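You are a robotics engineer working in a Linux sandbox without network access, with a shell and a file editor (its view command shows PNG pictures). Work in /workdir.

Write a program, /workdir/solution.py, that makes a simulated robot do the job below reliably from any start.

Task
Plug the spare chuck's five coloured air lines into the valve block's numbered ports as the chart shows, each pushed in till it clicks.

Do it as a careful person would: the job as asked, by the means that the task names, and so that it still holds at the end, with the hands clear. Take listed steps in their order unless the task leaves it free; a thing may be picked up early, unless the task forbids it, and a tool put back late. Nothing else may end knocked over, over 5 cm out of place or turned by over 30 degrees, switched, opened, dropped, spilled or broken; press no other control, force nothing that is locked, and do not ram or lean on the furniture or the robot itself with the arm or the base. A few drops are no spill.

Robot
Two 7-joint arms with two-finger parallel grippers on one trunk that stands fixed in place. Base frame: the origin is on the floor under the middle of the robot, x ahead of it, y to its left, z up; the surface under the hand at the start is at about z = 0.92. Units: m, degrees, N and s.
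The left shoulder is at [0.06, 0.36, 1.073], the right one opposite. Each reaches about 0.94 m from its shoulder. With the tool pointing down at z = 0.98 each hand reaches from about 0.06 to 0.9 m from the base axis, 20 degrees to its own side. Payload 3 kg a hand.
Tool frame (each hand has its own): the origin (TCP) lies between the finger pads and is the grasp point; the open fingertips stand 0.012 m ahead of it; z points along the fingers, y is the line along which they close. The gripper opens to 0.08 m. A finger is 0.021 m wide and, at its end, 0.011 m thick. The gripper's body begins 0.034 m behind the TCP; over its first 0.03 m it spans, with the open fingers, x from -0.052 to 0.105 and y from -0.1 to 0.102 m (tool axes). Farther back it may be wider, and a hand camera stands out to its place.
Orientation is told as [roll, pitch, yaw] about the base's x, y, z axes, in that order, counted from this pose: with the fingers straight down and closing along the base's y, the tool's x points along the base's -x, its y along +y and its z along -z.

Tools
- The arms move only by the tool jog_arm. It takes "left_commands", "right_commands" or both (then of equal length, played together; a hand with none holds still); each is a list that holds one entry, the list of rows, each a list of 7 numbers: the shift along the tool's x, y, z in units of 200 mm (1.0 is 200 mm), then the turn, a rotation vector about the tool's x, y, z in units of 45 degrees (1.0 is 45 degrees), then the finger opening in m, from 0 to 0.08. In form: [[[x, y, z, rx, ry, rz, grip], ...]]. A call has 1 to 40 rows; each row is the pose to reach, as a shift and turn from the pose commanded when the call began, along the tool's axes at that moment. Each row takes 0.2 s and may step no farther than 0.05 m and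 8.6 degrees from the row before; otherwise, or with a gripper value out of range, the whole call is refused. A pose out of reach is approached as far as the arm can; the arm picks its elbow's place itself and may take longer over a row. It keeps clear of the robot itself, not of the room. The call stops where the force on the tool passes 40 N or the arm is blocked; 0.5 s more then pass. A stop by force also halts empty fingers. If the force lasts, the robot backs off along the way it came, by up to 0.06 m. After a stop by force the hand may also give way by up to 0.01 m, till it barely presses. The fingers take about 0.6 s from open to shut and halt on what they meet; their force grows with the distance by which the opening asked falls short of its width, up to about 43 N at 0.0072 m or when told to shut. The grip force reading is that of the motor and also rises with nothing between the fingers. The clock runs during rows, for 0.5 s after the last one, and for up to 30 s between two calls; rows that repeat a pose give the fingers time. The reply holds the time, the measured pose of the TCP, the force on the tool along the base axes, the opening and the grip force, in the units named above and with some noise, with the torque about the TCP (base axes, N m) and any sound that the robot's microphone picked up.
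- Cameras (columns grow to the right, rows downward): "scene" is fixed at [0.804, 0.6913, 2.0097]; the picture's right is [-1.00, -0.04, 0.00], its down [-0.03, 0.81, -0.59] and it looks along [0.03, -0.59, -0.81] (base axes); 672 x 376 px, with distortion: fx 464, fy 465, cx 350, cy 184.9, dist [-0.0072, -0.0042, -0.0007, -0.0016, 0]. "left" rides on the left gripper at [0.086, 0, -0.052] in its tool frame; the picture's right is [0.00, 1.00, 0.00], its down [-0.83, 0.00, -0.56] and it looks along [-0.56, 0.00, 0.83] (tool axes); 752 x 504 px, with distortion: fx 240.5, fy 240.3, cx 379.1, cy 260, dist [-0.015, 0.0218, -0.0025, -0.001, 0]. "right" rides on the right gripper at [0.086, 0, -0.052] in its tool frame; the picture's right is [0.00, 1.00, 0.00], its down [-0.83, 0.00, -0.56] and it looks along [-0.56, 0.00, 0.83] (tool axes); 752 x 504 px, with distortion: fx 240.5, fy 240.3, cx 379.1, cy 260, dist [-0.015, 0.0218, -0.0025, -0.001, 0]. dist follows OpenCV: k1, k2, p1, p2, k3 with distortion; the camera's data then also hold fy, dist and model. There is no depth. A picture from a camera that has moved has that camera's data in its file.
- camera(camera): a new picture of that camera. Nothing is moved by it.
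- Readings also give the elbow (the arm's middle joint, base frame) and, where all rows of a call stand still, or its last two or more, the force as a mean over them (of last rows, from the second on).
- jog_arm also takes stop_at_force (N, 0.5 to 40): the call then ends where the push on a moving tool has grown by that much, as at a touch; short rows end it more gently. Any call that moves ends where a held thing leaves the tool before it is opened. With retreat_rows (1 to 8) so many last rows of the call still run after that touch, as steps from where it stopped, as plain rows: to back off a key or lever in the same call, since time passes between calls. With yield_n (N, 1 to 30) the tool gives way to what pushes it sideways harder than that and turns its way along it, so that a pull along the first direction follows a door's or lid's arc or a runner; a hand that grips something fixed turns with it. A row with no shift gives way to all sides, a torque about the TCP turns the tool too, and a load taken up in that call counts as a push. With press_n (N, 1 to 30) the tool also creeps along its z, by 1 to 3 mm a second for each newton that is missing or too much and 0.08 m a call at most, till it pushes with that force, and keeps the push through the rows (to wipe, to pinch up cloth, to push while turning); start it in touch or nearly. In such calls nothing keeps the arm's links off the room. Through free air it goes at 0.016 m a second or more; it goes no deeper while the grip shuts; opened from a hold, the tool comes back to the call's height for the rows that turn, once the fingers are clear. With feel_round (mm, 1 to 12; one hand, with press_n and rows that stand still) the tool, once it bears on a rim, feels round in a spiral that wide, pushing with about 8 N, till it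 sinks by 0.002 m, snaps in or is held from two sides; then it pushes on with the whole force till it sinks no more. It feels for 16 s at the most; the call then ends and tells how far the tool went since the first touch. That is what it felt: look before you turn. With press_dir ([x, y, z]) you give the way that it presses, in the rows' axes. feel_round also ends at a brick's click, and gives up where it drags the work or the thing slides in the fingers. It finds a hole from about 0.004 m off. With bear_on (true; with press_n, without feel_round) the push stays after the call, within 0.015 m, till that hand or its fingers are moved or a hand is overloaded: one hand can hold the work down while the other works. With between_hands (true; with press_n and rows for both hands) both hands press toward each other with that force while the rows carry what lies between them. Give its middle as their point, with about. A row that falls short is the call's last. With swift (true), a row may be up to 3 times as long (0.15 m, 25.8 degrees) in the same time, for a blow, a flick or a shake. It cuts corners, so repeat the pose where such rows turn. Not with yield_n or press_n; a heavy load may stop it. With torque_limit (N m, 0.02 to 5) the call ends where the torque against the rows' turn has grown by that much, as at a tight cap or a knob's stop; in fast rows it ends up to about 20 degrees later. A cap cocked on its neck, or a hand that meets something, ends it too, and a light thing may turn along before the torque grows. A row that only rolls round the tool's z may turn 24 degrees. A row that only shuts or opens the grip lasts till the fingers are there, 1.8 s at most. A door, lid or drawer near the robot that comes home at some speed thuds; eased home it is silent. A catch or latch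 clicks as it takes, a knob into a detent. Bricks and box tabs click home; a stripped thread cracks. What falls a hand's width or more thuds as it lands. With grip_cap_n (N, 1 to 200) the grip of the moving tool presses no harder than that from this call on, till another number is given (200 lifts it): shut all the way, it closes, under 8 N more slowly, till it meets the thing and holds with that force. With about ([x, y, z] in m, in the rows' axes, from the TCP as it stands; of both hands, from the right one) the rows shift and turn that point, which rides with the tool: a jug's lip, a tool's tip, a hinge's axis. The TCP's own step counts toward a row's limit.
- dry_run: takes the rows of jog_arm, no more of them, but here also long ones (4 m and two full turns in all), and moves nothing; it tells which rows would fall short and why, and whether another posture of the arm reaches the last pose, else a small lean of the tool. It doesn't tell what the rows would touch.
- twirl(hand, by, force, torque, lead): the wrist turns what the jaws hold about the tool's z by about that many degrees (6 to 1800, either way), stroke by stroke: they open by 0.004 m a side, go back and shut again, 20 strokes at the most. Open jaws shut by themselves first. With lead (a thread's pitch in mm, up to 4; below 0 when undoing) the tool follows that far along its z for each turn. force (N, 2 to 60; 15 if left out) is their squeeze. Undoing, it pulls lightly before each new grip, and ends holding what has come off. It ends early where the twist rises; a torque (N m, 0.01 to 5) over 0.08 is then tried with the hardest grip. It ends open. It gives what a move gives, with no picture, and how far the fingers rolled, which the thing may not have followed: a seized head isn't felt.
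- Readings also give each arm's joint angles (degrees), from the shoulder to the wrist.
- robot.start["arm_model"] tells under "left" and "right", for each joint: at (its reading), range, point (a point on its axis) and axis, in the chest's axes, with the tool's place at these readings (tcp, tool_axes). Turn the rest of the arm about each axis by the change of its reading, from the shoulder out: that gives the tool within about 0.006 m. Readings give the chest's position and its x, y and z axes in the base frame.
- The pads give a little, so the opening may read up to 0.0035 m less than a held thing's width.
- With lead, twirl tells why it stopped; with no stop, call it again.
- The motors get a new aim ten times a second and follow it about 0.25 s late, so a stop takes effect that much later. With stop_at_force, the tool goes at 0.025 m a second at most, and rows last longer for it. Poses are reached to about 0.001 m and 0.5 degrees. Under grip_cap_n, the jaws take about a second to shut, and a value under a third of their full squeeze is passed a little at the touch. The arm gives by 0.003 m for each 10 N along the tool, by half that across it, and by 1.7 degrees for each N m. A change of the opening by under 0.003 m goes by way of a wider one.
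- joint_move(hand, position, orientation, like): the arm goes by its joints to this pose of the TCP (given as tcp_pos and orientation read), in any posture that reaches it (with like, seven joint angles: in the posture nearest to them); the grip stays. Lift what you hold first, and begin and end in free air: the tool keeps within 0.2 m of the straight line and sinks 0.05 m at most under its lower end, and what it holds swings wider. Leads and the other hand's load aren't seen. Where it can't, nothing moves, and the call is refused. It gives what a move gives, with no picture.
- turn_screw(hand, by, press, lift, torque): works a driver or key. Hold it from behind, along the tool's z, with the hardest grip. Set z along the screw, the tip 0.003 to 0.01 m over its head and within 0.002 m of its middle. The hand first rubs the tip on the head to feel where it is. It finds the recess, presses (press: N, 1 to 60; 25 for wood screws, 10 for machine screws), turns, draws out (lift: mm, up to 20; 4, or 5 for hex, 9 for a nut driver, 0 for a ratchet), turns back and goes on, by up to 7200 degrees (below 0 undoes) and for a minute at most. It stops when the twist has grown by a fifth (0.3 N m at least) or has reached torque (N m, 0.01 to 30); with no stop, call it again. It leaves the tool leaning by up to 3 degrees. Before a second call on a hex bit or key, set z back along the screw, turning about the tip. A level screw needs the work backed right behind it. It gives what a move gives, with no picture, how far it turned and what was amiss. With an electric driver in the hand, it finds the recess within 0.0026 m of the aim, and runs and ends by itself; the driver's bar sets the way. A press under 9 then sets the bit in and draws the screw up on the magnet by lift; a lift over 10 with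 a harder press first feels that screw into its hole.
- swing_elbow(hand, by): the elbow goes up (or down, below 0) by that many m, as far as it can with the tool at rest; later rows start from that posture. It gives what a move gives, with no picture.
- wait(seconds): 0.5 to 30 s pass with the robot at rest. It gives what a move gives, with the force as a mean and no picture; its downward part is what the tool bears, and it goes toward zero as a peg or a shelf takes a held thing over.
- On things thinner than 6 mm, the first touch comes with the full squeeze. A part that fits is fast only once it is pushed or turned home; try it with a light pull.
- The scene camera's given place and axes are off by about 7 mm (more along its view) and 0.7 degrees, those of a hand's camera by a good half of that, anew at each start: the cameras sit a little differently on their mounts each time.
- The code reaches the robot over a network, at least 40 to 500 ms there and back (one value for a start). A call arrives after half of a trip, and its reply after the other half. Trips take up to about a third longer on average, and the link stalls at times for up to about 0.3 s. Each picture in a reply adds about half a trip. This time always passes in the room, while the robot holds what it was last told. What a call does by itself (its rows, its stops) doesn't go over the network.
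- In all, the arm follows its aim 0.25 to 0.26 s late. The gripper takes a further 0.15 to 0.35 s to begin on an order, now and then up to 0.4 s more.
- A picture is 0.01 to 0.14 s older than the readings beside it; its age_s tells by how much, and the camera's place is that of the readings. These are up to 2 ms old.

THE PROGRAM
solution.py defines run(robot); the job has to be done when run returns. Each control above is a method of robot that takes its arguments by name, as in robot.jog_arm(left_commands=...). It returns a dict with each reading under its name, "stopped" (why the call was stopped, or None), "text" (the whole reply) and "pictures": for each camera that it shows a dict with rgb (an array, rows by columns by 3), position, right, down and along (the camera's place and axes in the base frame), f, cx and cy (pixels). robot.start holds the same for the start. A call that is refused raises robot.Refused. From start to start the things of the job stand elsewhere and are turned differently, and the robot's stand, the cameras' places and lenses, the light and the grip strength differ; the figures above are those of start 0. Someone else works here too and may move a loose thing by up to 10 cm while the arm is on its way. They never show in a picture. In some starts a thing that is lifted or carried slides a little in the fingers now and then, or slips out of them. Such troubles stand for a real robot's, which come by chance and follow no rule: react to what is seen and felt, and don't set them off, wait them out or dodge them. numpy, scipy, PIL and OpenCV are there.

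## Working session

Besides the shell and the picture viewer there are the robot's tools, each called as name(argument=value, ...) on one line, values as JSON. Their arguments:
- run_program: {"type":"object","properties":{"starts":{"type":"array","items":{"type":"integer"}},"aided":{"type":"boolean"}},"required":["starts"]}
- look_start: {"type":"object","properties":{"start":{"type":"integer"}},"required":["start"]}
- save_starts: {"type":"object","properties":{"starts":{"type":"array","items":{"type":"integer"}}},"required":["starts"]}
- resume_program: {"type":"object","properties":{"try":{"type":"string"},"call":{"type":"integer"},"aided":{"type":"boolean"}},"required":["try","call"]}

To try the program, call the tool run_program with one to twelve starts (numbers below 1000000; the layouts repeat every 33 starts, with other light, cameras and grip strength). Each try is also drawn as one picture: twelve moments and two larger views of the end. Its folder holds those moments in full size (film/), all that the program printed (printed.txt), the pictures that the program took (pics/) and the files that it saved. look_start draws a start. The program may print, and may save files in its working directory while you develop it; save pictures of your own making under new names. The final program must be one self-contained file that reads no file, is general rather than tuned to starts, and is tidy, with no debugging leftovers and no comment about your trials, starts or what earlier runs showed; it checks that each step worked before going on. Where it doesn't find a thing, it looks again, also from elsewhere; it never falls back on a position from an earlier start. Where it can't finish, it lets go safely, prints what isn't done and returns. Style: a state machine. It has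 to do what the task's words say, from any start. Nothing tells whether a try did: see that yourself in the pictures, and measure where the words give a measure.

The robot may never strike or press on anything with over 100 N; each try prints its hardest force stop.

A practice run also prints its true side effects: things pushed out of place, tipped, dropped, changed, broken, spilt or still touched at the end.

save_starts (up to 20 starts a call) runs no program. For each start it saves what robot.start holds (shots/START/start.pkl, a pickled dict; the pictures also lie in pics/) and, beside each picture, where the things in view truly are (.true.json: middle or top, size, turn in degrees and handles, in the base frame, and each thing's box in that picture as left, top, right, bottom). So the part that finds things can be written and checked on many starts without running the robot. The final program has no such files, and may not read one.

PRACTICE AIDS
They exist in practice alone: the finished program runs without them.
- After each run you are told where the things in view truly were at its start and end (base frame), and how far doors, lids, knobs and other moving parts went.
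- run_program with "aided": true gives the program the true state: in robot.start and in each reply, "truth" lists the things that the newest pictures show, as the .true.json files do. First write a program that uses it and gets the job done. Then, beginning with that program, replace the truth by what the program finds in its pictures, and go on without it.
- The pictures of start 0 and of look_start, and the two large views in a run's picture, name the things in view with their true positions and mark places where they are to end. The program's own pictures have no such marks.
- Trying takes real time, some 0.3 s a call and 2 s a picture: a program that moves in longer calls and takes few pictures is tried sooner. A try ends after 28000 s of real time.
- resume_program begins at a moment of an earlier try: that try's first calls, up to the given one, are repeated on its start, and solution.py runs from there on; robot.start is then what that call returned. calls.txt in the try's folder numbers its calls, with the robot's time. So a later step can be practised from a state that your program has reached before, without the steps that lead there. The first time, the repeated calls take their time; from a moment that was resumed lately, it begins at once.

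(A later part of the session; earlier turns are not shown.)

run_program(starts=[2013,2015,2017,2020,2022,2025,2027,2031,2034,2037,2040,2044], aided=false)

```text
start 2013: the program ran to its end; ended at 246 s after 170 calls; force stops 0; side effects: none; picture: runs/023_start2013/film.png
truly, at the start (base frame, m): yellow air line middle [0.556, 0.082, 0.923]; yellow air plug middle [0.647, 0.082, 0.927], turned -45.0 degrees; blue air line middle [0.552, 0.062, 0.923]; blue air plug middle [0.664, 0.051, 0.927], turned -43.0 degrees; white air line middle [0.558, 0.042, 0.923]; white air plug middle [0.699, 0.016, 0.927], turned -39.0 degrees; red air line middle [0.56, 0.028, 0.923]; red air plug middle [0.73, -0.007, 0.927], turned -44.0 degrees; green air line middle [0.557, 0.007, 0.923]; green air plug middle [0.747, -0.046, 0.927], turned -44.0 degrees; port chart middle [0.391, 0.232, 0.987], turned -45.0 degrees; finished parts tray middle [0.629, 0.417, 0.935], turned -45.0 degrees; finished workpiece middle [0.792, 0.283, 0.933], turned 35.0 degrees; nail brush middle [0.792, 0.141, 0.937], turned -45.0 degrees; rubber stamp middle [0.905, 0.226, 0.959], turned -45.0 degrees; steel parts dish middle [0.849, 0.495, 0.941], turned -45.0 degrees
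truly, at the end (base frame, m): yellow air line middle [0.596, 0.076, 0.937]; yellow air plug middle [0.707, 0.074, 0.956], turned -45.0 degrees; blue air line middle [0.57, 0.077, 0.931]; blue air plug middle [0.68, 0.1, 0.956], turned -45.0 degrees; white air line middle [0.591, 0.05, 0.931]; white air plug middle [0.761, 0.02, 0.956], turned -45.0 degrees; red air line middle [0.601, 0.028, 0.93]; red air plug middle [0.788, -0.007, 0.956], turned -45.0 degrees; green air line middle [0.547, 0.038, 0.929]; green air plug middle [0.734, 0.047, 0.956], turned -45.0 degrees; nail brush middle [0.792, 0.141, 0.937], turned -45.0 degrees; hex key middle [0.898, 0.035, 0.922], turned -35.0 degrees; sponge middle [0.948, 0.113, 0.936]; finished workpiece middle [0.792, 0.283, 0.933], turned 35.0 degrees; rubber stamp middle [0.905, 0.226, 0.959], turned -45.0 degrees; port chart middle [0.391, 0.232, 0.987], turned -45.0 degrees
truly, parts that move: air supply valve turns from 0 (shut) to 90 (open) degrees: 90 at the start, 90 to 90 on the way, 90 at the end; chuck valve turns from 0 (shut) to 90 (open) degrees: 0 at the start, 0 to 0 on the way, 0 at the end
Done: blue in port 1, yellow in port 2, green in port 3, white in port 4, red in port 5

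start 2015: the program ran to its end; ended at 323 s after 200 calls; force stops 0; side effects: none; picture: runs/023_start2015/film.png
truly, at the start (base frame, m): yellow air line middle [0.514, -0.034, 0.923]; yellow air plug middle [0.598, -0.056, 0.927], turned -48.0 degrees; blue air line middle [0.518, -0.05, 0.923]; blue air plug middle [0.63, -0.072, 0.927], turned -43.0 degrees; white air line middle [0.526, -0.064, 0.923]; white air plug middle [0.675, -0.091, 0.927], turned -45.0 degrees; red air line middle [0.526, -0.078, 0.923]; red air plug middle [0.7, -0.118, 0.927], turned -44.0 degrees; green air line middle [0.52, -0.101, 0.923]; green air plug middle [0.714, -0.167, 0.927], turned -52.0 degrees; finished parts tray middle [0.594, 0.311, 0.935], turned -45.0 degrees; port chart middle [0.347, 0.151, 0.987], turned -28.0 degrees; finished workpiece middle [0.757, 0.177, 0.933], turned 35.0 degrees; nail brush middle [0.757, 0.036, 0.937], turned -45.0 degrees; hex key middle [0.863, -0.07, 0.922], turned -35.0 degrees
truly, at the end (base frame, m): yellow air line middle [0.562, -0.029, 0.938]; yellow air plug middle [0.672, -0.032, 0.956], turned -45.0 degrees; blue air line middle [0.535, -0.029, 0.932]; blue air plug middle [0.645, -0.005, 0.956], turned -45.0 degrees; white air line middle [0.556, -0.056, 0.931]; white air plug middle [0.726, -0.086, 0.956], turned -45.0 degrees; red air line middle [0.562, -0.076, 0.93]; red air plug middle [0.752, -0.113, 0.956], turned -45.0 degrees; green air line middle [0.512, -0.067, 0.929]; green air plug middle [0.699, -0.059, 0.956], turned -45.0 degrees; nail brush middle [0.757, 0.036, 0.937], turned -45.0 degrees; hex key middle [0.863, -0.07, 0.922], turned -35.0 degrees; sponge middle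 [0.912, 0.007, 0.936]; finished workpiece middle [0.757, 0.177, 0.933], turned 35.0 degrees; rubber stamp middle [0.87, 0.121, 0.959], turned -45.0 degrees; air supply valve middle [1.023, -0.095, 0.982], turned to 90.0 degrees (shut 0.0, open 90.0)
truly, parts that move: air supply valve turns from 0 (shut) to 90 (open) degrees: 90 at the start, 90 to 90 on the way, 90 at the end; chuck valve turns from 0 (shut) to 90 (open) degrees: 0 at the start, 0 to 0 on the way, 0 at the end
Done: blue in port 1, yellow in port 2, green in port 3, white in port 4, red in port 5

start 2017: the program ran to its end; ended at 292 s after 170 calls; force stops 0; side effects: none; picture: runs/023_start2017/film.png
truly, at the start (base frame, m): yellow air line middle [0.344, -0.273, 0.923]; yellow air plug middle [0.404, -0.324, 0.927], turned -88.0 degrees; blue air line middle [0.329, -0.294, 0.923]; blue air plug middle [0.393, -0.388, 0.927], turned -89.0 degrees; white air line middle [0.315, -0.311, 0.923]; white air plug middle [0.383, -0.423, 0.927], turned -84.0 degrees; red air line middle [0.307, -0.326, 0.923]; red air plug middle [0.393, -0.473, 0.927], turned -86.0 degrees; green air line middle [0.297, -0.345, 0.923]; green air plug middle [0.39, -0.54, 0.927], turned -94.0 degrees; nail brush middle [0.56, -0.41, 0.937], turned -90.0 degrees; port chart middle [0.36, -0.048, 0.987], turned -116.0 degrees; hex key middle [0.56, -0.56, 0.922], turned -80.0 degrees; sponge middle [0.65, -0.54, 0.936]; finished parts tray middle [0.64, -0.1, 0.935], turned -90.0 degrees; rubber stamp middle [0.7, -0.43, 0.959], turned -90.0 degrees
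truly, at the end (base frame, m): yellow air line middle [0.375, -0.32, 0.938]; yellow air plug middle [0.452, -0.398, 0.956], turned -90.0 degrees; blue air line middle [0.358, -0.299, 0.931]; blue air plug middle [0.452, -0.36, 0.956], turned -90.0 degrees; white air line middle [0.354, -0.333, 0.931]; white air plug middle [0.452, -0.474, 0.956], turned -90.0 degrees; red air line middle [0.344, -0.352, 0.93]; red air plug middle [0.452, -0.512, 0.956], turned -90.0 degrees; green air line middle [0.309, -0.303, 0.929]; green air plug middle [0.452, -0.436, 0.956], turned -90.0 degrees; nail brush middle [0.56, -0.41, 0.937], turned -90.0 degrees; hex key middle [0.56, -0.56, 0.922], turned -80.0 degrees; sponge middle [0.65, -0.54, 0.936]; finished workpiece middle [0.66, -0.31, 0.933], turned -10.0 degrees; rubber stamp middle [0.7, -0.43, 0.959], turned -90.0 degrees; air supply valve middle [0.656, -0.691, 0.982], turned to 90.0 degrees (shut 0.0, open 90.0)
truly, parts that move: air supply valve turns from 0 (shut) to 90 (open) degrees: 90 at the start, 90 to 90 on the way, 90 at the end; chuck valve turns from 0 (shut) to 90 (open) degrees: 0 at the start, 0 to 0 on the way, 0 at the end
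Done: blue in port 1, yellow in port 2, green in port 3, white in port 4, red in port 5

start 2020: the program ran to its end; ended at 312 s after 187 calls; force stops 0; side effects: none; picture: runs/023_start2020/film.png
truly, at the start (base frame, m): yellow air line middle [0.548, -0.065, 0.923]; yellow air plug middle [0.627, -0.07, 0.927], turned -38.0 degrees; blue air line middle [0.548, -0.085, 0.923]; blue air plug middle [0.655, -0.11, 0.927], turned -46.0 degrees; white air line middle [0.558, -0.1, 0.923]; white air plug middle [0.702, -0.126, 0.927], turned -42.0 degrees; red air line middle [0.559, -0.114, 0.923]; red air plug middle [0.731, -0.151, 0.927], turned -48.0 degrees; green air line middle [0.573, -0.138, 0.923]; green air plug middle [0.786, -0.204, 0.927], turned -48.0 degrees; port chart middle [0.415, 0.134, 0.987], turned -24.0 degrees; finished parts tray middle [0.629, 0.276, 0.935], turned -45.0 degrees; finished workpiece middle [0.792, 0.141, 0.933], turned 35.0 degrees
truly, at the end (base frame, m): yellow air line middle [0.597, -0.065, 0.938]; yellow air plug middle [0.707, -0.068, 0.956], turned -45.0 degrees; blue air line middle [0.57, -0.064, 0.932]; blue air plug middle [0.68, -0.041, 0.956], turned -45.0 degrees; white air line middle [0.591, -0.091, 0.931]; white air plug middle [0.761, -0.122, 0.956], turned -45.0 degrees; red air line middle [0.6, -0.113, 0.929]; red air plug middle [0.788, -0.149, 0.956], turned -45.0 degrees; green air line middle [0.537, -0.103, 0.929]; green air plug middle [0.734, -0.095, 0.956], turned -45.0 degrees; nail brush middle [0.792, 0.0, 0.937], turned -45.0 degrees; hex key middle [0.898, -0.106, 0.922], turned -35.0 degrees; sponge middle [0.948, -0.028, 0.936]; finished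 workpiece middle [0.792, 0.141, 0.933], turned 35.0 degrees; rubber stamp middle [0.905, 0.085, 0.959], turned -45.0 degrees; air supply valve middle [1.058, -0.131, 0.982], turned to 90.0 degrees (shut 0.0, open 90.0)
truly, parts that move: air supply valve turns from 0 (shut) to 90 (open) degrees: 90 at the start, 90 to 90 on the way, 90 at the end; chuck valve turns from 0 (shut) to 90 (open) degrees: 0 at the start, 0 to 0 on the way, 0 at the end
Done: blue in port 1, yellow in port 2, green in port 3, white in port 4, red in port 5

start 2022: the program ran to its end; ended at 294 s after 201 calls; force stops 0; side effects: none; picture: runs/023_start2022/film.png
truly, at the start (base frame, m): yellow air line middle [0.393, -0.28, 0.923]; yellow air plug middle [0.447, -0.346, 0.927], turned -92.0 degrees; blue air line middle [0.377, -0.293, 0.923]; blue air plug middle [0.437, -0.389, 0.927], turned -97.0 degrees; white air line middle [0.374, -0.308, 0.923]; white air plug middle [0.461, -0.423, 0.927], turned -90.0 degrees; red air line middle [0.354, -0.321, 0.923]; red air plug middle [0.43, -0.467, 0.927], turned -95.0 degrees; green air line middle [0.349, -0.337, 0.923]; green air plug middle [0.463, -0.514, 0.927], turned -96.0 degrees; port chart middle [0.513, -0.036, 0.987], turned -87.0 degrees; finished parts tray middle [0.69, -0.1, 0.935], turned -90.0 degrees; nail brush middle [0.61, -0.41, 0.937], turned -90.0 degrees; hex key middle [0.61, -0.56, 0.922], turned -80.0 degrees; finished workpiece middle [0.71, -0.31, 0.933], turned -10.0 degrees; sponge middle [0.7, -0.54, 0.936]
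truly, at the end (base frame, m): yellow air line middle [0.426, -0.319, 0.937]; yellow air plug middle [0.502, -0.398, 0.956], turned -90.0 degrees; blue air line middle [0.406, -0.294, 0.931]; blue air plug middle [0.502, -0.36, 0.956], turned -90.0 degrees; white air line middle [0.405, -0.34, 0.933]; white air plug middle [0.502, -0.474, 0.956], turned -90.0 degrees; red air line middle [0.397, -0.354, 0.928]; red air plug middle [0.502, -0.512, 0.955], turned -89.0 degrees; green air line middle [0.358, -0.311, 0.928]; green air plug middle [0.502, -0.436, 0.955], turned -89.0 degrees; nail brush middle [0.61, -0.41, 0.937], turned -90.0 degrees; hex key middle [0.61, -0.56, 0.922], turned -80.0 degrees; sponge middle [0.7, -0.54, 0.936]; finished workpiece middle [0.71, -0.31, 0.933], turned -10.0 degrees; rubber stamp middle [0.75, -0.43, 0.959], turned -90.0 degrees; air supply valve middle [0.706, -0.691, 0.982], turned to 90.0 degrees (shut 0.0, open 90.0)
truly, parts that move: air supply valve turns from 0 (shut) to 90 (open) degrees: 90 at the start, 90 to 90 on the way, 90 at the end; chuck valve turns from 0 (shut) to 90 (open) degrees: 0 at the start, 0 to 0 on the way, 0 at the end
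Done: blue in port 1, yellow in port 2, green in port 3, white in port 4, red in port 5

start 2025: the program ran to its end; ended at 262 s after 185 calls; force stops 0; side effects: none; picture: runs/023_start2025/film.png
truly, at the start (base frame, m): yellow air line middle [0.558, 0.009, 0.923]; yellow air plug middle [0.654, 0.004, 0.927], turned -51.0 degrees; blue air line middle [0.566, -0.009, 0.923]; blue air plug middle [0.689, -0.023, 0.927], turned -44.0 degrees; white air line middle [0.564, -0.025, 0.923]; white air plug middle [0.712, -0.048, 0.927], turned -43.0 degrees; red air line middle [0.563, -0.04, 0.923]; red air plug middle [0.738, -0.074, 0.927], turned -45.0 degrees; green air line middle [0.573, -0.065, 0.923]; green air plug middle [0.777, -0.121, 0.927], turned -40.0 degrees; port chart middle [0.442, 0.226, 0.987], turned -41.0 degrees; finished parts tray middle [0.629, 0.347, 0.935], turned -45.0 degrees; nail brush middle [0.792, 0.071, 0.937], turned -45.0 degrees; finished workpiece middle [0.792, 0.212, 0.933], turned 35.0 degrees; rubber stamp middle [0.905, 0.156, 0.959], turned -45.0 degrees
truly, at the end (base frame, m): yellow air line middle [0.596, 0.006, 0.937]; yellow air plug middle [0.707, 0.003, 0.956], turned -45.0 degrees; blue air line middle [0.57, 0.007, 0.931]; blue air plug middle [0.68, 0.03, 0.956], turned -45.0 degrees; white air line middle [0.591, -0.02, 0.931]; white air plug middle [0.761, -0.051, 0.956], turned -45.0 degrees; red air line middle [0.599, -0.042, 0.929]; red air plug middle [0.788, -0.077, 0.956], turned -45.0 degrees; green air line middle [0.538, -0.03, 0.929]; green air plug middle [0.734, -0.024, 0.956], turned -45.0 degrees; nail brush middle [0.792, 0.071, 0.937], turned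 -45.0 degrees; hex key middle [0.898, -0.035, 0.922], turned -35.0 degrees; sponge middle [0.948, 0.043, 0.936]; finished workpiece middle [0.792, 0.212, 0.933], turned 35.0 degrees; rubber stamp middle [0.905, 0.156, 0.959], turned -45.0 degrees; air supply valve middle [1.058, -0.06, 0.982], turned to 90.0 degrees (shut 0.0, open 90.0)
truly, parts that move: air supply valve turns from 0 (shut) to 90 (open) degrees: 90 at the start, 90 to 90 on the way, 90 at the end; chuck valve turns from 0 (shut) to 90 (open) degrees: 0 at the start, 0 to 0 on the way, 0 at the end
Done: blue in port 1, yellow in port 2, green in port 3, white in port 4, red in port 5

start 2027: the program ran to its end; ended at 262 s after 170 calls; force stops 0; side effects: none; picture: runs/023_start2027/film.png
truly, at the start (base frame, m): yellow air line middle [0.51, 0.047, 0.923]; yellow air plug middle [0.591, 0.049, 0.927], turned -46.0 degrees; blue air line middle [0.52, 0.029, 0.923]; blue air plug middle [0.638, 0.02, 0.927], turned -40.0 degrees; white air line middle [0.523, 0.006, 0.923]; white air plug middle [0.667, -0.027, 0.927], turned -45.0 degrees; red air line middle [0.519, -0.011, 0.923]; red air plug middle [0.688, -0.058, 0.927], turned -51.0 degrees; green air line middle [0.524, -0.027, 0.923]; green air plug middle [0.72, -0.08, 0.927], turned -44.0 degrees; port chart middle [0.396, 0.263, 0.987], turned -51.0 degrees; finished parts tray middle [0.594, 0.382, 0.935], turned -45.0 degrees; finished workpiece middle [0.757, 0.248, 0.933], turned 35.0 degrees; nail brush middle [0.757, 0.106, 0.937], turned -45.0 degrees; cut-out slug middle [0.675, 0.547, 0.929], turned -50.0 degrees; hex key middle [0.863, 0.0, 0.922], turned -35.0 degrees
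truly, at the end (base frame, m): yellow air line middle [0.563, 0.039, 0.938]; yellow air plug middle [0.672, 0.038, 0.956], turned -45.0 degrees; blue air line middle [0.534, 0.042, 0.931]; blue air plug middle [0.645, 0.065, 0.956], turned -45.0 degrees; white air line middle [0.555, 0.015, 0.931]; white air plug middle [0.725, -0.015, 0.956], turned -45.0 degrees; red air line middle [0.567, -0.006, 0.932]; red air plug middle [0.752, -0.042, 0.956], turned -45.0 degrees; green air line middle [0.508, 0.004, 0.929]; green air plug middle [0.699, 0.012, 0.956], turned -45.0 degrees; nail brush middle [0.757, 0.106, 0.937], turned -45.0 degrees; hex key middle [0.863, 0.0, 0.922], turned -35.0 degrees; sponge middle [0.912, 0.078, 0.936]; finished workpiece middle [0.757, 0.248, 0.933], turned 35.0 degrees; rubber stamp middle [0.87, 0.191, 0.959], turned -45.0 degrees; port chart middle [0.396, 0.263, 0.987], turned -51.0 degrees
truly, parts that move: air supply valve turns from 0 (shut) to 90 (open) degrees: 90 at the start, 90 to 90 on the way, 90 at the end; chuck valve turns from 0 (shut) to 90 (open) degrees: 0 at the start, 0 to 0 on the way, 0 at the end
Done: blue in port 1, yellow in port 2, green in port 3, white in port 4, red in port 5

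start 2031: the program ran to its end; ended at 267 s after 171 calls; force stops 0; side effects: none; picture: runs/023_start2031/film.png
truly, at the start (base frame, m): yellow air line middle [0.517, -0.106, 0.923]; yellow air plug middle [0.598, -0.124, 0.927], turned -39.0 degrees; blue air line middle [0.521, -0.121, 0.923]; blue air plug middle [0.638, -0.143, 0.927], turned -43.0 degrees; white air line middle [0.525, -0.133, 0.923]; white air plug middle [0.673, -0.162, 0.927], turned -46.0 degrees; red air line middle [0.528, -0.146, 0.923]; red air plug middle [0.707, -0.18, 0.927], turned -48.0 degrees; green air line middle [0.535, -0.172, 0.923]; green air plug middle [0.737, -0.236, 0.927], turned -42.0 degrees; port chart middle [0.384, 0.095, 0.987], turned -73.0 degrees; finished parts tray middle [0.594, 0.241, 0.935], turned -45.0 degrees; finished workpiece middle [0.757, 0.106, 0.933], turned 35.0 degrees
truly, at the end (base frame, m): yellow air line middle [0.562, -0.099, 0.935]; yellow air plug middle [0.672, -0.103, 0.956], turned -45.0 degrees; blue air line middle [0.533, -0.101, 0.93]; blue air plug middle [0.645, -0.076, 0.956], turned -45.0 degrees; white air line middle [0.561, -0.129, 0.933]; white air plug middle [0.726, -0.157, 0.956], turned -45.0 degrees; red air line middle [0.563, -0.148, 0.929]; red air plug middle [0.752, -0.184, 0.956], turned -45.0 degrees; green air line middle [0.502, -0.135, 0.929]; green air plug middle [0.699, -0.13, 0.955], turned -44.0 degrees; nail brush middle [0.757, -0.035, 0.937], turned -45.0 degrees; hex key middle [0.863, -0.141, 0.922], turned -35.0 degrees; sponge middle [0.912, -0.063, 0.936]; finished workpiece middle [0.757, 0.106, 0.933], turned 35.0 degrees; rubber stamp middle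 [0.87, 0.05, 0.959], turned -45.0 degrees; air supply valve middle [1.023, -0.166, 0.982], turned to 90.0 degrees (shut 0.0, open 90.0)
truly, parts that move: air supply valve turns from 0 (shut) to 90 (open) degrees: 90 at the start, 90 to 90 on the way, 90 at the end; chuck valve turns from 0 (shut) to 90 (open) degrees: 0 at the start, 0 to 0 on the way, 0 at the end
Done: blue in port 1, yellow in port 2, green in port 3, white in port 4, red in port 5

start 2034: the program ran to its end; ended at 278 s after 187 calls; force stops 0; side effects: none; picture: runs/023_start2034/film.png
truly, at the start (base frame, m): yellow air line middle [0.548, -0.055, 0.923]; yellow air plug middle [0.636, -0.054, 0.927], turned -48.0 degrees; blue air line middle [0.55, -0.075, 0.923]; blue air plug middle [0.665, -0.081, 0.927], turned -46.0 degrees; white air line middle [0.555, -0.09, 0.923]; white air plug middle [0.699, -0.104, 0.927], turned -46.0 degrees; red air line middle [0.556, -0.117, 0.923]; red air plug middle [0.713, -0.157, 0.927], turned -39.0 degrees; green air line middle [0.57, -0.137, 0.923]; green air plug middle [0.777, -0.186, 0.927], turned -43.0 degrees; port chart middle [0.465, 0.203, 0.987], turned -36.0 degrees; finished parts tray middle [0.629, 0.276, 0.935], turned -45.0 degrees; finished workpiece middle [0.792, 0.142, 0.933], turned 35.0 degrees; nail brush middle [0.792, 0.0, 0.937], turned -45.0 degrees; cut-out slug middle [0.71, 0.441, 0.929], turned -50.0 degrees; rubber stamp middle [0.905, 0.085, 0.959], turned -45.0 degrees
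truly, at the end (base frame, m): yellow air line middle [0.596, -0.065, 0.937]; yellow air plug middle [0.707, -0.068, 0.956], turned -45.0 degrees; blue air line middle [0.562, -0.06, 0.931]; blue air plug middle [0.68, -0.041, 0.956], turned -45.0 degrees; white air line middle [0.598, -0.097, 0.935]; white air plug middle [0.761, -0.121, 0.956], turned -45.0 degrees; red air line middle [0.598, -0.11, 0.93]; red air plug middle [0.788, -0.148, 0.956], turned -45.0 degrees; green air line middle [0.543, -0.108, 0.929]; green air plug middle [0.734, -0.094, 0.956], turned -45.0 degrees; nail brush middle [0.792, 0.0, 0.937], turned -45.0 degrees; hex key middle [0.898, -0.106, 0.922], turned -35.0 degrees; sponge middle [0.948, -0.028, 0.936]; finished workpiece middle [0.792, 0.142, 0.933], turned 35.0 degrees; rubber stamp middle [0.905, 0.085, 0.959], turned -45.0 degrees; air supply valve middle [1.058, -0.13, 0.982], turned to 90.0 degrees (shut 0.0, open 90.0)
truly, parts that move: air supply valve turns from 0 (shut) to 90 (open) degrees: 90 at the start, 90 to 90 on the way, 90 at the end; chuck valve turns from 0 (shut) to 90 (open) degrees: 0 at the start, 0 to 0 on the way, 0 at the end
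Done: blue in port 1, yellow in port 2, green in port 3, white in port 4, red in port 5

start 2037: the program ran to its end; ended at 288 s after 200 calls; force stops 0; side effects: none; picture: runs/023_start2037/film.png
truly, at the start (base frame, m): yellow air line middle [0.51, -0.015, 0.923]; yellow air plug middle [0.596, -0.008, 0.927], turned -49.0 degrees; blue air line middle [0.516, -0.039, 0.923]; blue air plug middle [0.636, -0.05, 0.927], turned -50.0 degrees; white air line middle [0.516, -0.062, 0.923]; white air plug middle [0.652, -0.091, 0.927], turned -49.0 degrees; red air line middle [0.525, -0.075, 0.923]; red air plug middle [0.702, -0.106, 0.927], turned -47.0 degrees; green air line middle [0.537, -0.098, 0.923]; green air plug middle [0.753, -0.159, 0.927], turned -50.0 degrees; port chart middle [0.384, 0.162, 0.987], turned -40.0 degrees; finished parts tray middle [0.594, 0.311, 0.935], turned -45.0 degrees; finished workpiece middle [0.757, 0.177, 0.933], turned 35.0 degrees; nail brush middle [0.757, 0.036, 0.937], turned -45.0 degrees
truly, at the end (base frame, m): yellow air line middle [0.562, -0.031, 0.937]; yellow air plug middle [0.672, -0.032, 0.956], turned -45.0 degrees; blue air line middle [0.536, -0.029, 0.931]; blue air plug middle [0.645, -0.005, 0.956], turned -45.0 degrees; white air line middle [0.558, -0.057, 0.931]; white air plug middle [0.725, -0.086, 0.956], turned -45.0 degrees; red air line middle [0.562, -0.078, 0.929]; red air plug middle [0.752, -0.113, 0.956], turned -45.0 degrees; green air line middle [0.503, -0.067, 0.929]; green air plug middle [0.699, -0.059, 0.956], turned -45.0 degrees; nail brush middle [0.757, 0.036, 0.937], turned -45.0 degrees; hex key middle [0.863, -0.07, 0.922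], turned -35.0 degrees; sponge middle [0.912, 0.007, 0.936]; finished workpiece middle [0.757, 0.177, 0.933], turned 35.0 degrees; rubber stamp middle [0.87, 0.121, 0.959], turned -45.0 degrees; air supply valve middle [1.023, -0.095, 0.982], turned to 90.0 degrees (shut 0.0, open 90.0)
truly, parts that move: air supply valve turns from 0 (shut) to 90 (open) degrees: 90 at the start, 90 to 90 on the way, 90 at the end; chuck valve turns from 0 (shut) to 90 (open) degrees: 0 at the start, 0 to 0 on the way, 0 at the end
Done: blue in port 1, yellow in port 2, green in port 3, white in port 4, red in port 5

start 2040: the program ran to its end; ended at 299 s after 185 calls; force stops 0; side effects: none; picture: runs/023_start2040/film.png
truly, at the start (base frame, m): yellow air line middle [0.351, -0.287, 0.923]; yellow air plug middle [0.416, -0.359, 0.927], turned -97.0 degrees; blue air line middle [0.334, -0.299, 0.923]; blue air plug middle [0.405, -0.396, 0.927], turned -94.0 degrees; white air line middle [0.322, -0.313, 0.923]; white air plug middle [0.401, -0.431, 0.927], turned -89.0 degrees; red air line middle [0.312, -0.327, 0.923]; red air plug middle [0.402, -0.473, 0.927], turned -88.0 degrees; green air line middle [0.302, -0.345, 0.923]; green air plug middle [0.396, -0.544, 0.927], turned -97.0 degrees; port chart middle [0.447, -0.048, 0.987], turned -94.0 degrees; finished parts tray middle [0.64, -0.1, 0.935], turned -90.0 degrees; nail brush middle [0.56, -0.41, 0.937], turned -90.0 degrees; finished workpiece middle [0.66, -0.31, 0.933], turned -10.0 degrees; hex key middle [0.56, -0.56, 0.922], turned -80.0 degrees; scrap tin middle [0.83, -0.02, 0.937], turned -90.0 degrees
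truly, at the end (base frame, m): yellow air line middle [0.376, -0.317, 0.937]; yellow air plug middle [0.452, -0.398, 0.956], turned -90.0 degrees; blue air line middle [0.357, -0.3, 0.93]; blue air plug middle [0.452, -0.36, 0.956], turned -90.0 degrees; white air line middle [0.355, -0.334, 0.933]; white air plug middle [0.452, -0.474, 0.956], turned -90.0 degrees; red air line middle [0.345, -0.353, 0.93]; red air plug middle [0.452, -0.512, 0.956], turned -90.0 degrees; green air line middle [0.31, -0.302, 0.929]; green air plug middle [0.452, -0.436, 0.956], turned -90.0 degrees; nail brush middle [0.56, -0.41, 0.937], turned -90.0 degrees; hex key middle [0.56, -0.56, 0.922], turned -80.0 degrees; sponge middle [0.65, -0.54, 0.936]; finished workpiece middle [0.66, -0.31, 0.933], turned -10.0 degrees; rubber stamp middle [0.7, -0.43, 0.959], turned -90.0 degrees; air supply valve middle [0.656, -0.691, 0.982], turned to 90.0 degrees (shut 0.0, open 90.0)
truly, parts that move: air supply valve turns from 0 (shut) to 90 (open) degrees: 90 at the start, 90 to 90 on the way, 90 at the end; chuck valve turns from 0 (shut) to 90 (open) degrees: 0 at the start, 0 to 0 on the way, 0 at the end
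Done: blue in port 1, yellow in port 2, green in port 3, white in port 4, red in port 5

start 2044: the program ran to its end; ended at 246 s after 170 calls; force stops 0; side effects: none; picture: runs/023_start2044/film.png
truly, at the start (base frame, m): yellow air line middle [0.349, -0.277, 0.923]; yellow air plug middle [0.415, -0.329, 0.927], turned -96.0 degrees; blue air line middle [0.341, -0.301, 0.923]; blue air plug middle [0.418, -0.403, 0.927], turned -92.0 degrees; white air line middle [0.327, -0.315, 0.923]; white air plug middle [0.412, -0.439, 0.927], turned -92.0 degrees; red air line middle [0.318, -0.327, 0.923]; red air plug middle [0.416, -0.478, 0.927], turned -90.0 degrees; green air line middle [0.293, -0.34, 0.923]; green air plug middle [0.38, -0.519, 0.927], turned -92.0 degrees; port chart middle [0.409, -0.048, 0.987], turned -71.0 degrees; finished parts tray middle [0.64, -0.1, 0.935], turned -90.0 degrees; nail brush middle [0.56, -0.41, 0.937], turned -90.0 degrees; hex key middle [0.56, -0.56, 0.922], turned -80.0 degrees; sponge middle [0.65, -0.54, 0.936]; air supply valve middle [0.656, -0.691, 0.982], turned to 90.0 degrees (shut 0.0, open 90.0)
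truly, at the end (base frame, m): yellow air line middle [0.376, -0.322, 0.937]; yellow air plug middle [0.452, -0.398, 0.956], turned -90.0 degrees; blue air line middle [0.357, -0.297, 0.931]; blue air plug middle [0.452, -0.36, 0.956], turned -90.0 degrees; white air line middle [0.353, -0.331, 0.931]; white air plug middle [0.452, -0.474, 0.956], turned -91.0 degrees; red air line middle [0.343, -0.352, 0.929]; red air plug middle [0.452, -0.512, 0.956], turned -90.0 degrees; green air line middle [0.313, -0.307, 0.929]; green air plug middle [0.452, -0.436, 0.956], turned -90.0 degrees; nail brush middle [0.56, -0.41, 0.937], turned -90.0 degrees; hex key middle [0.56, -0.56, 0.922], turned -80.0 degrees; sponge middle [0.65, -0.54, 0.936]; finished workpiece middle [0.66, -0.31, 0.933], turned -10.0 degrees; rubber stamp middle [0.7, -0.43, 0.959], turned -90.0 degrees; air supply valve middle [0.656, -0.691, 0.982], turned to 90.0 degrees (shut 0.0, open 90.0)
truly, parts that move: air supply valve turns from 0 (shut) to 90 (open) degrees: 90 at the start, 90 to 90 on the way, 90 at the end; chuck valve turns from 0 (shut) to 90 (open) degrees: 0 at the start, 0 to 0 on the way, 0 at the end
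Done: blue in port 1, yellow in port 2, green in port 3, white in port 4, red in port 5
```

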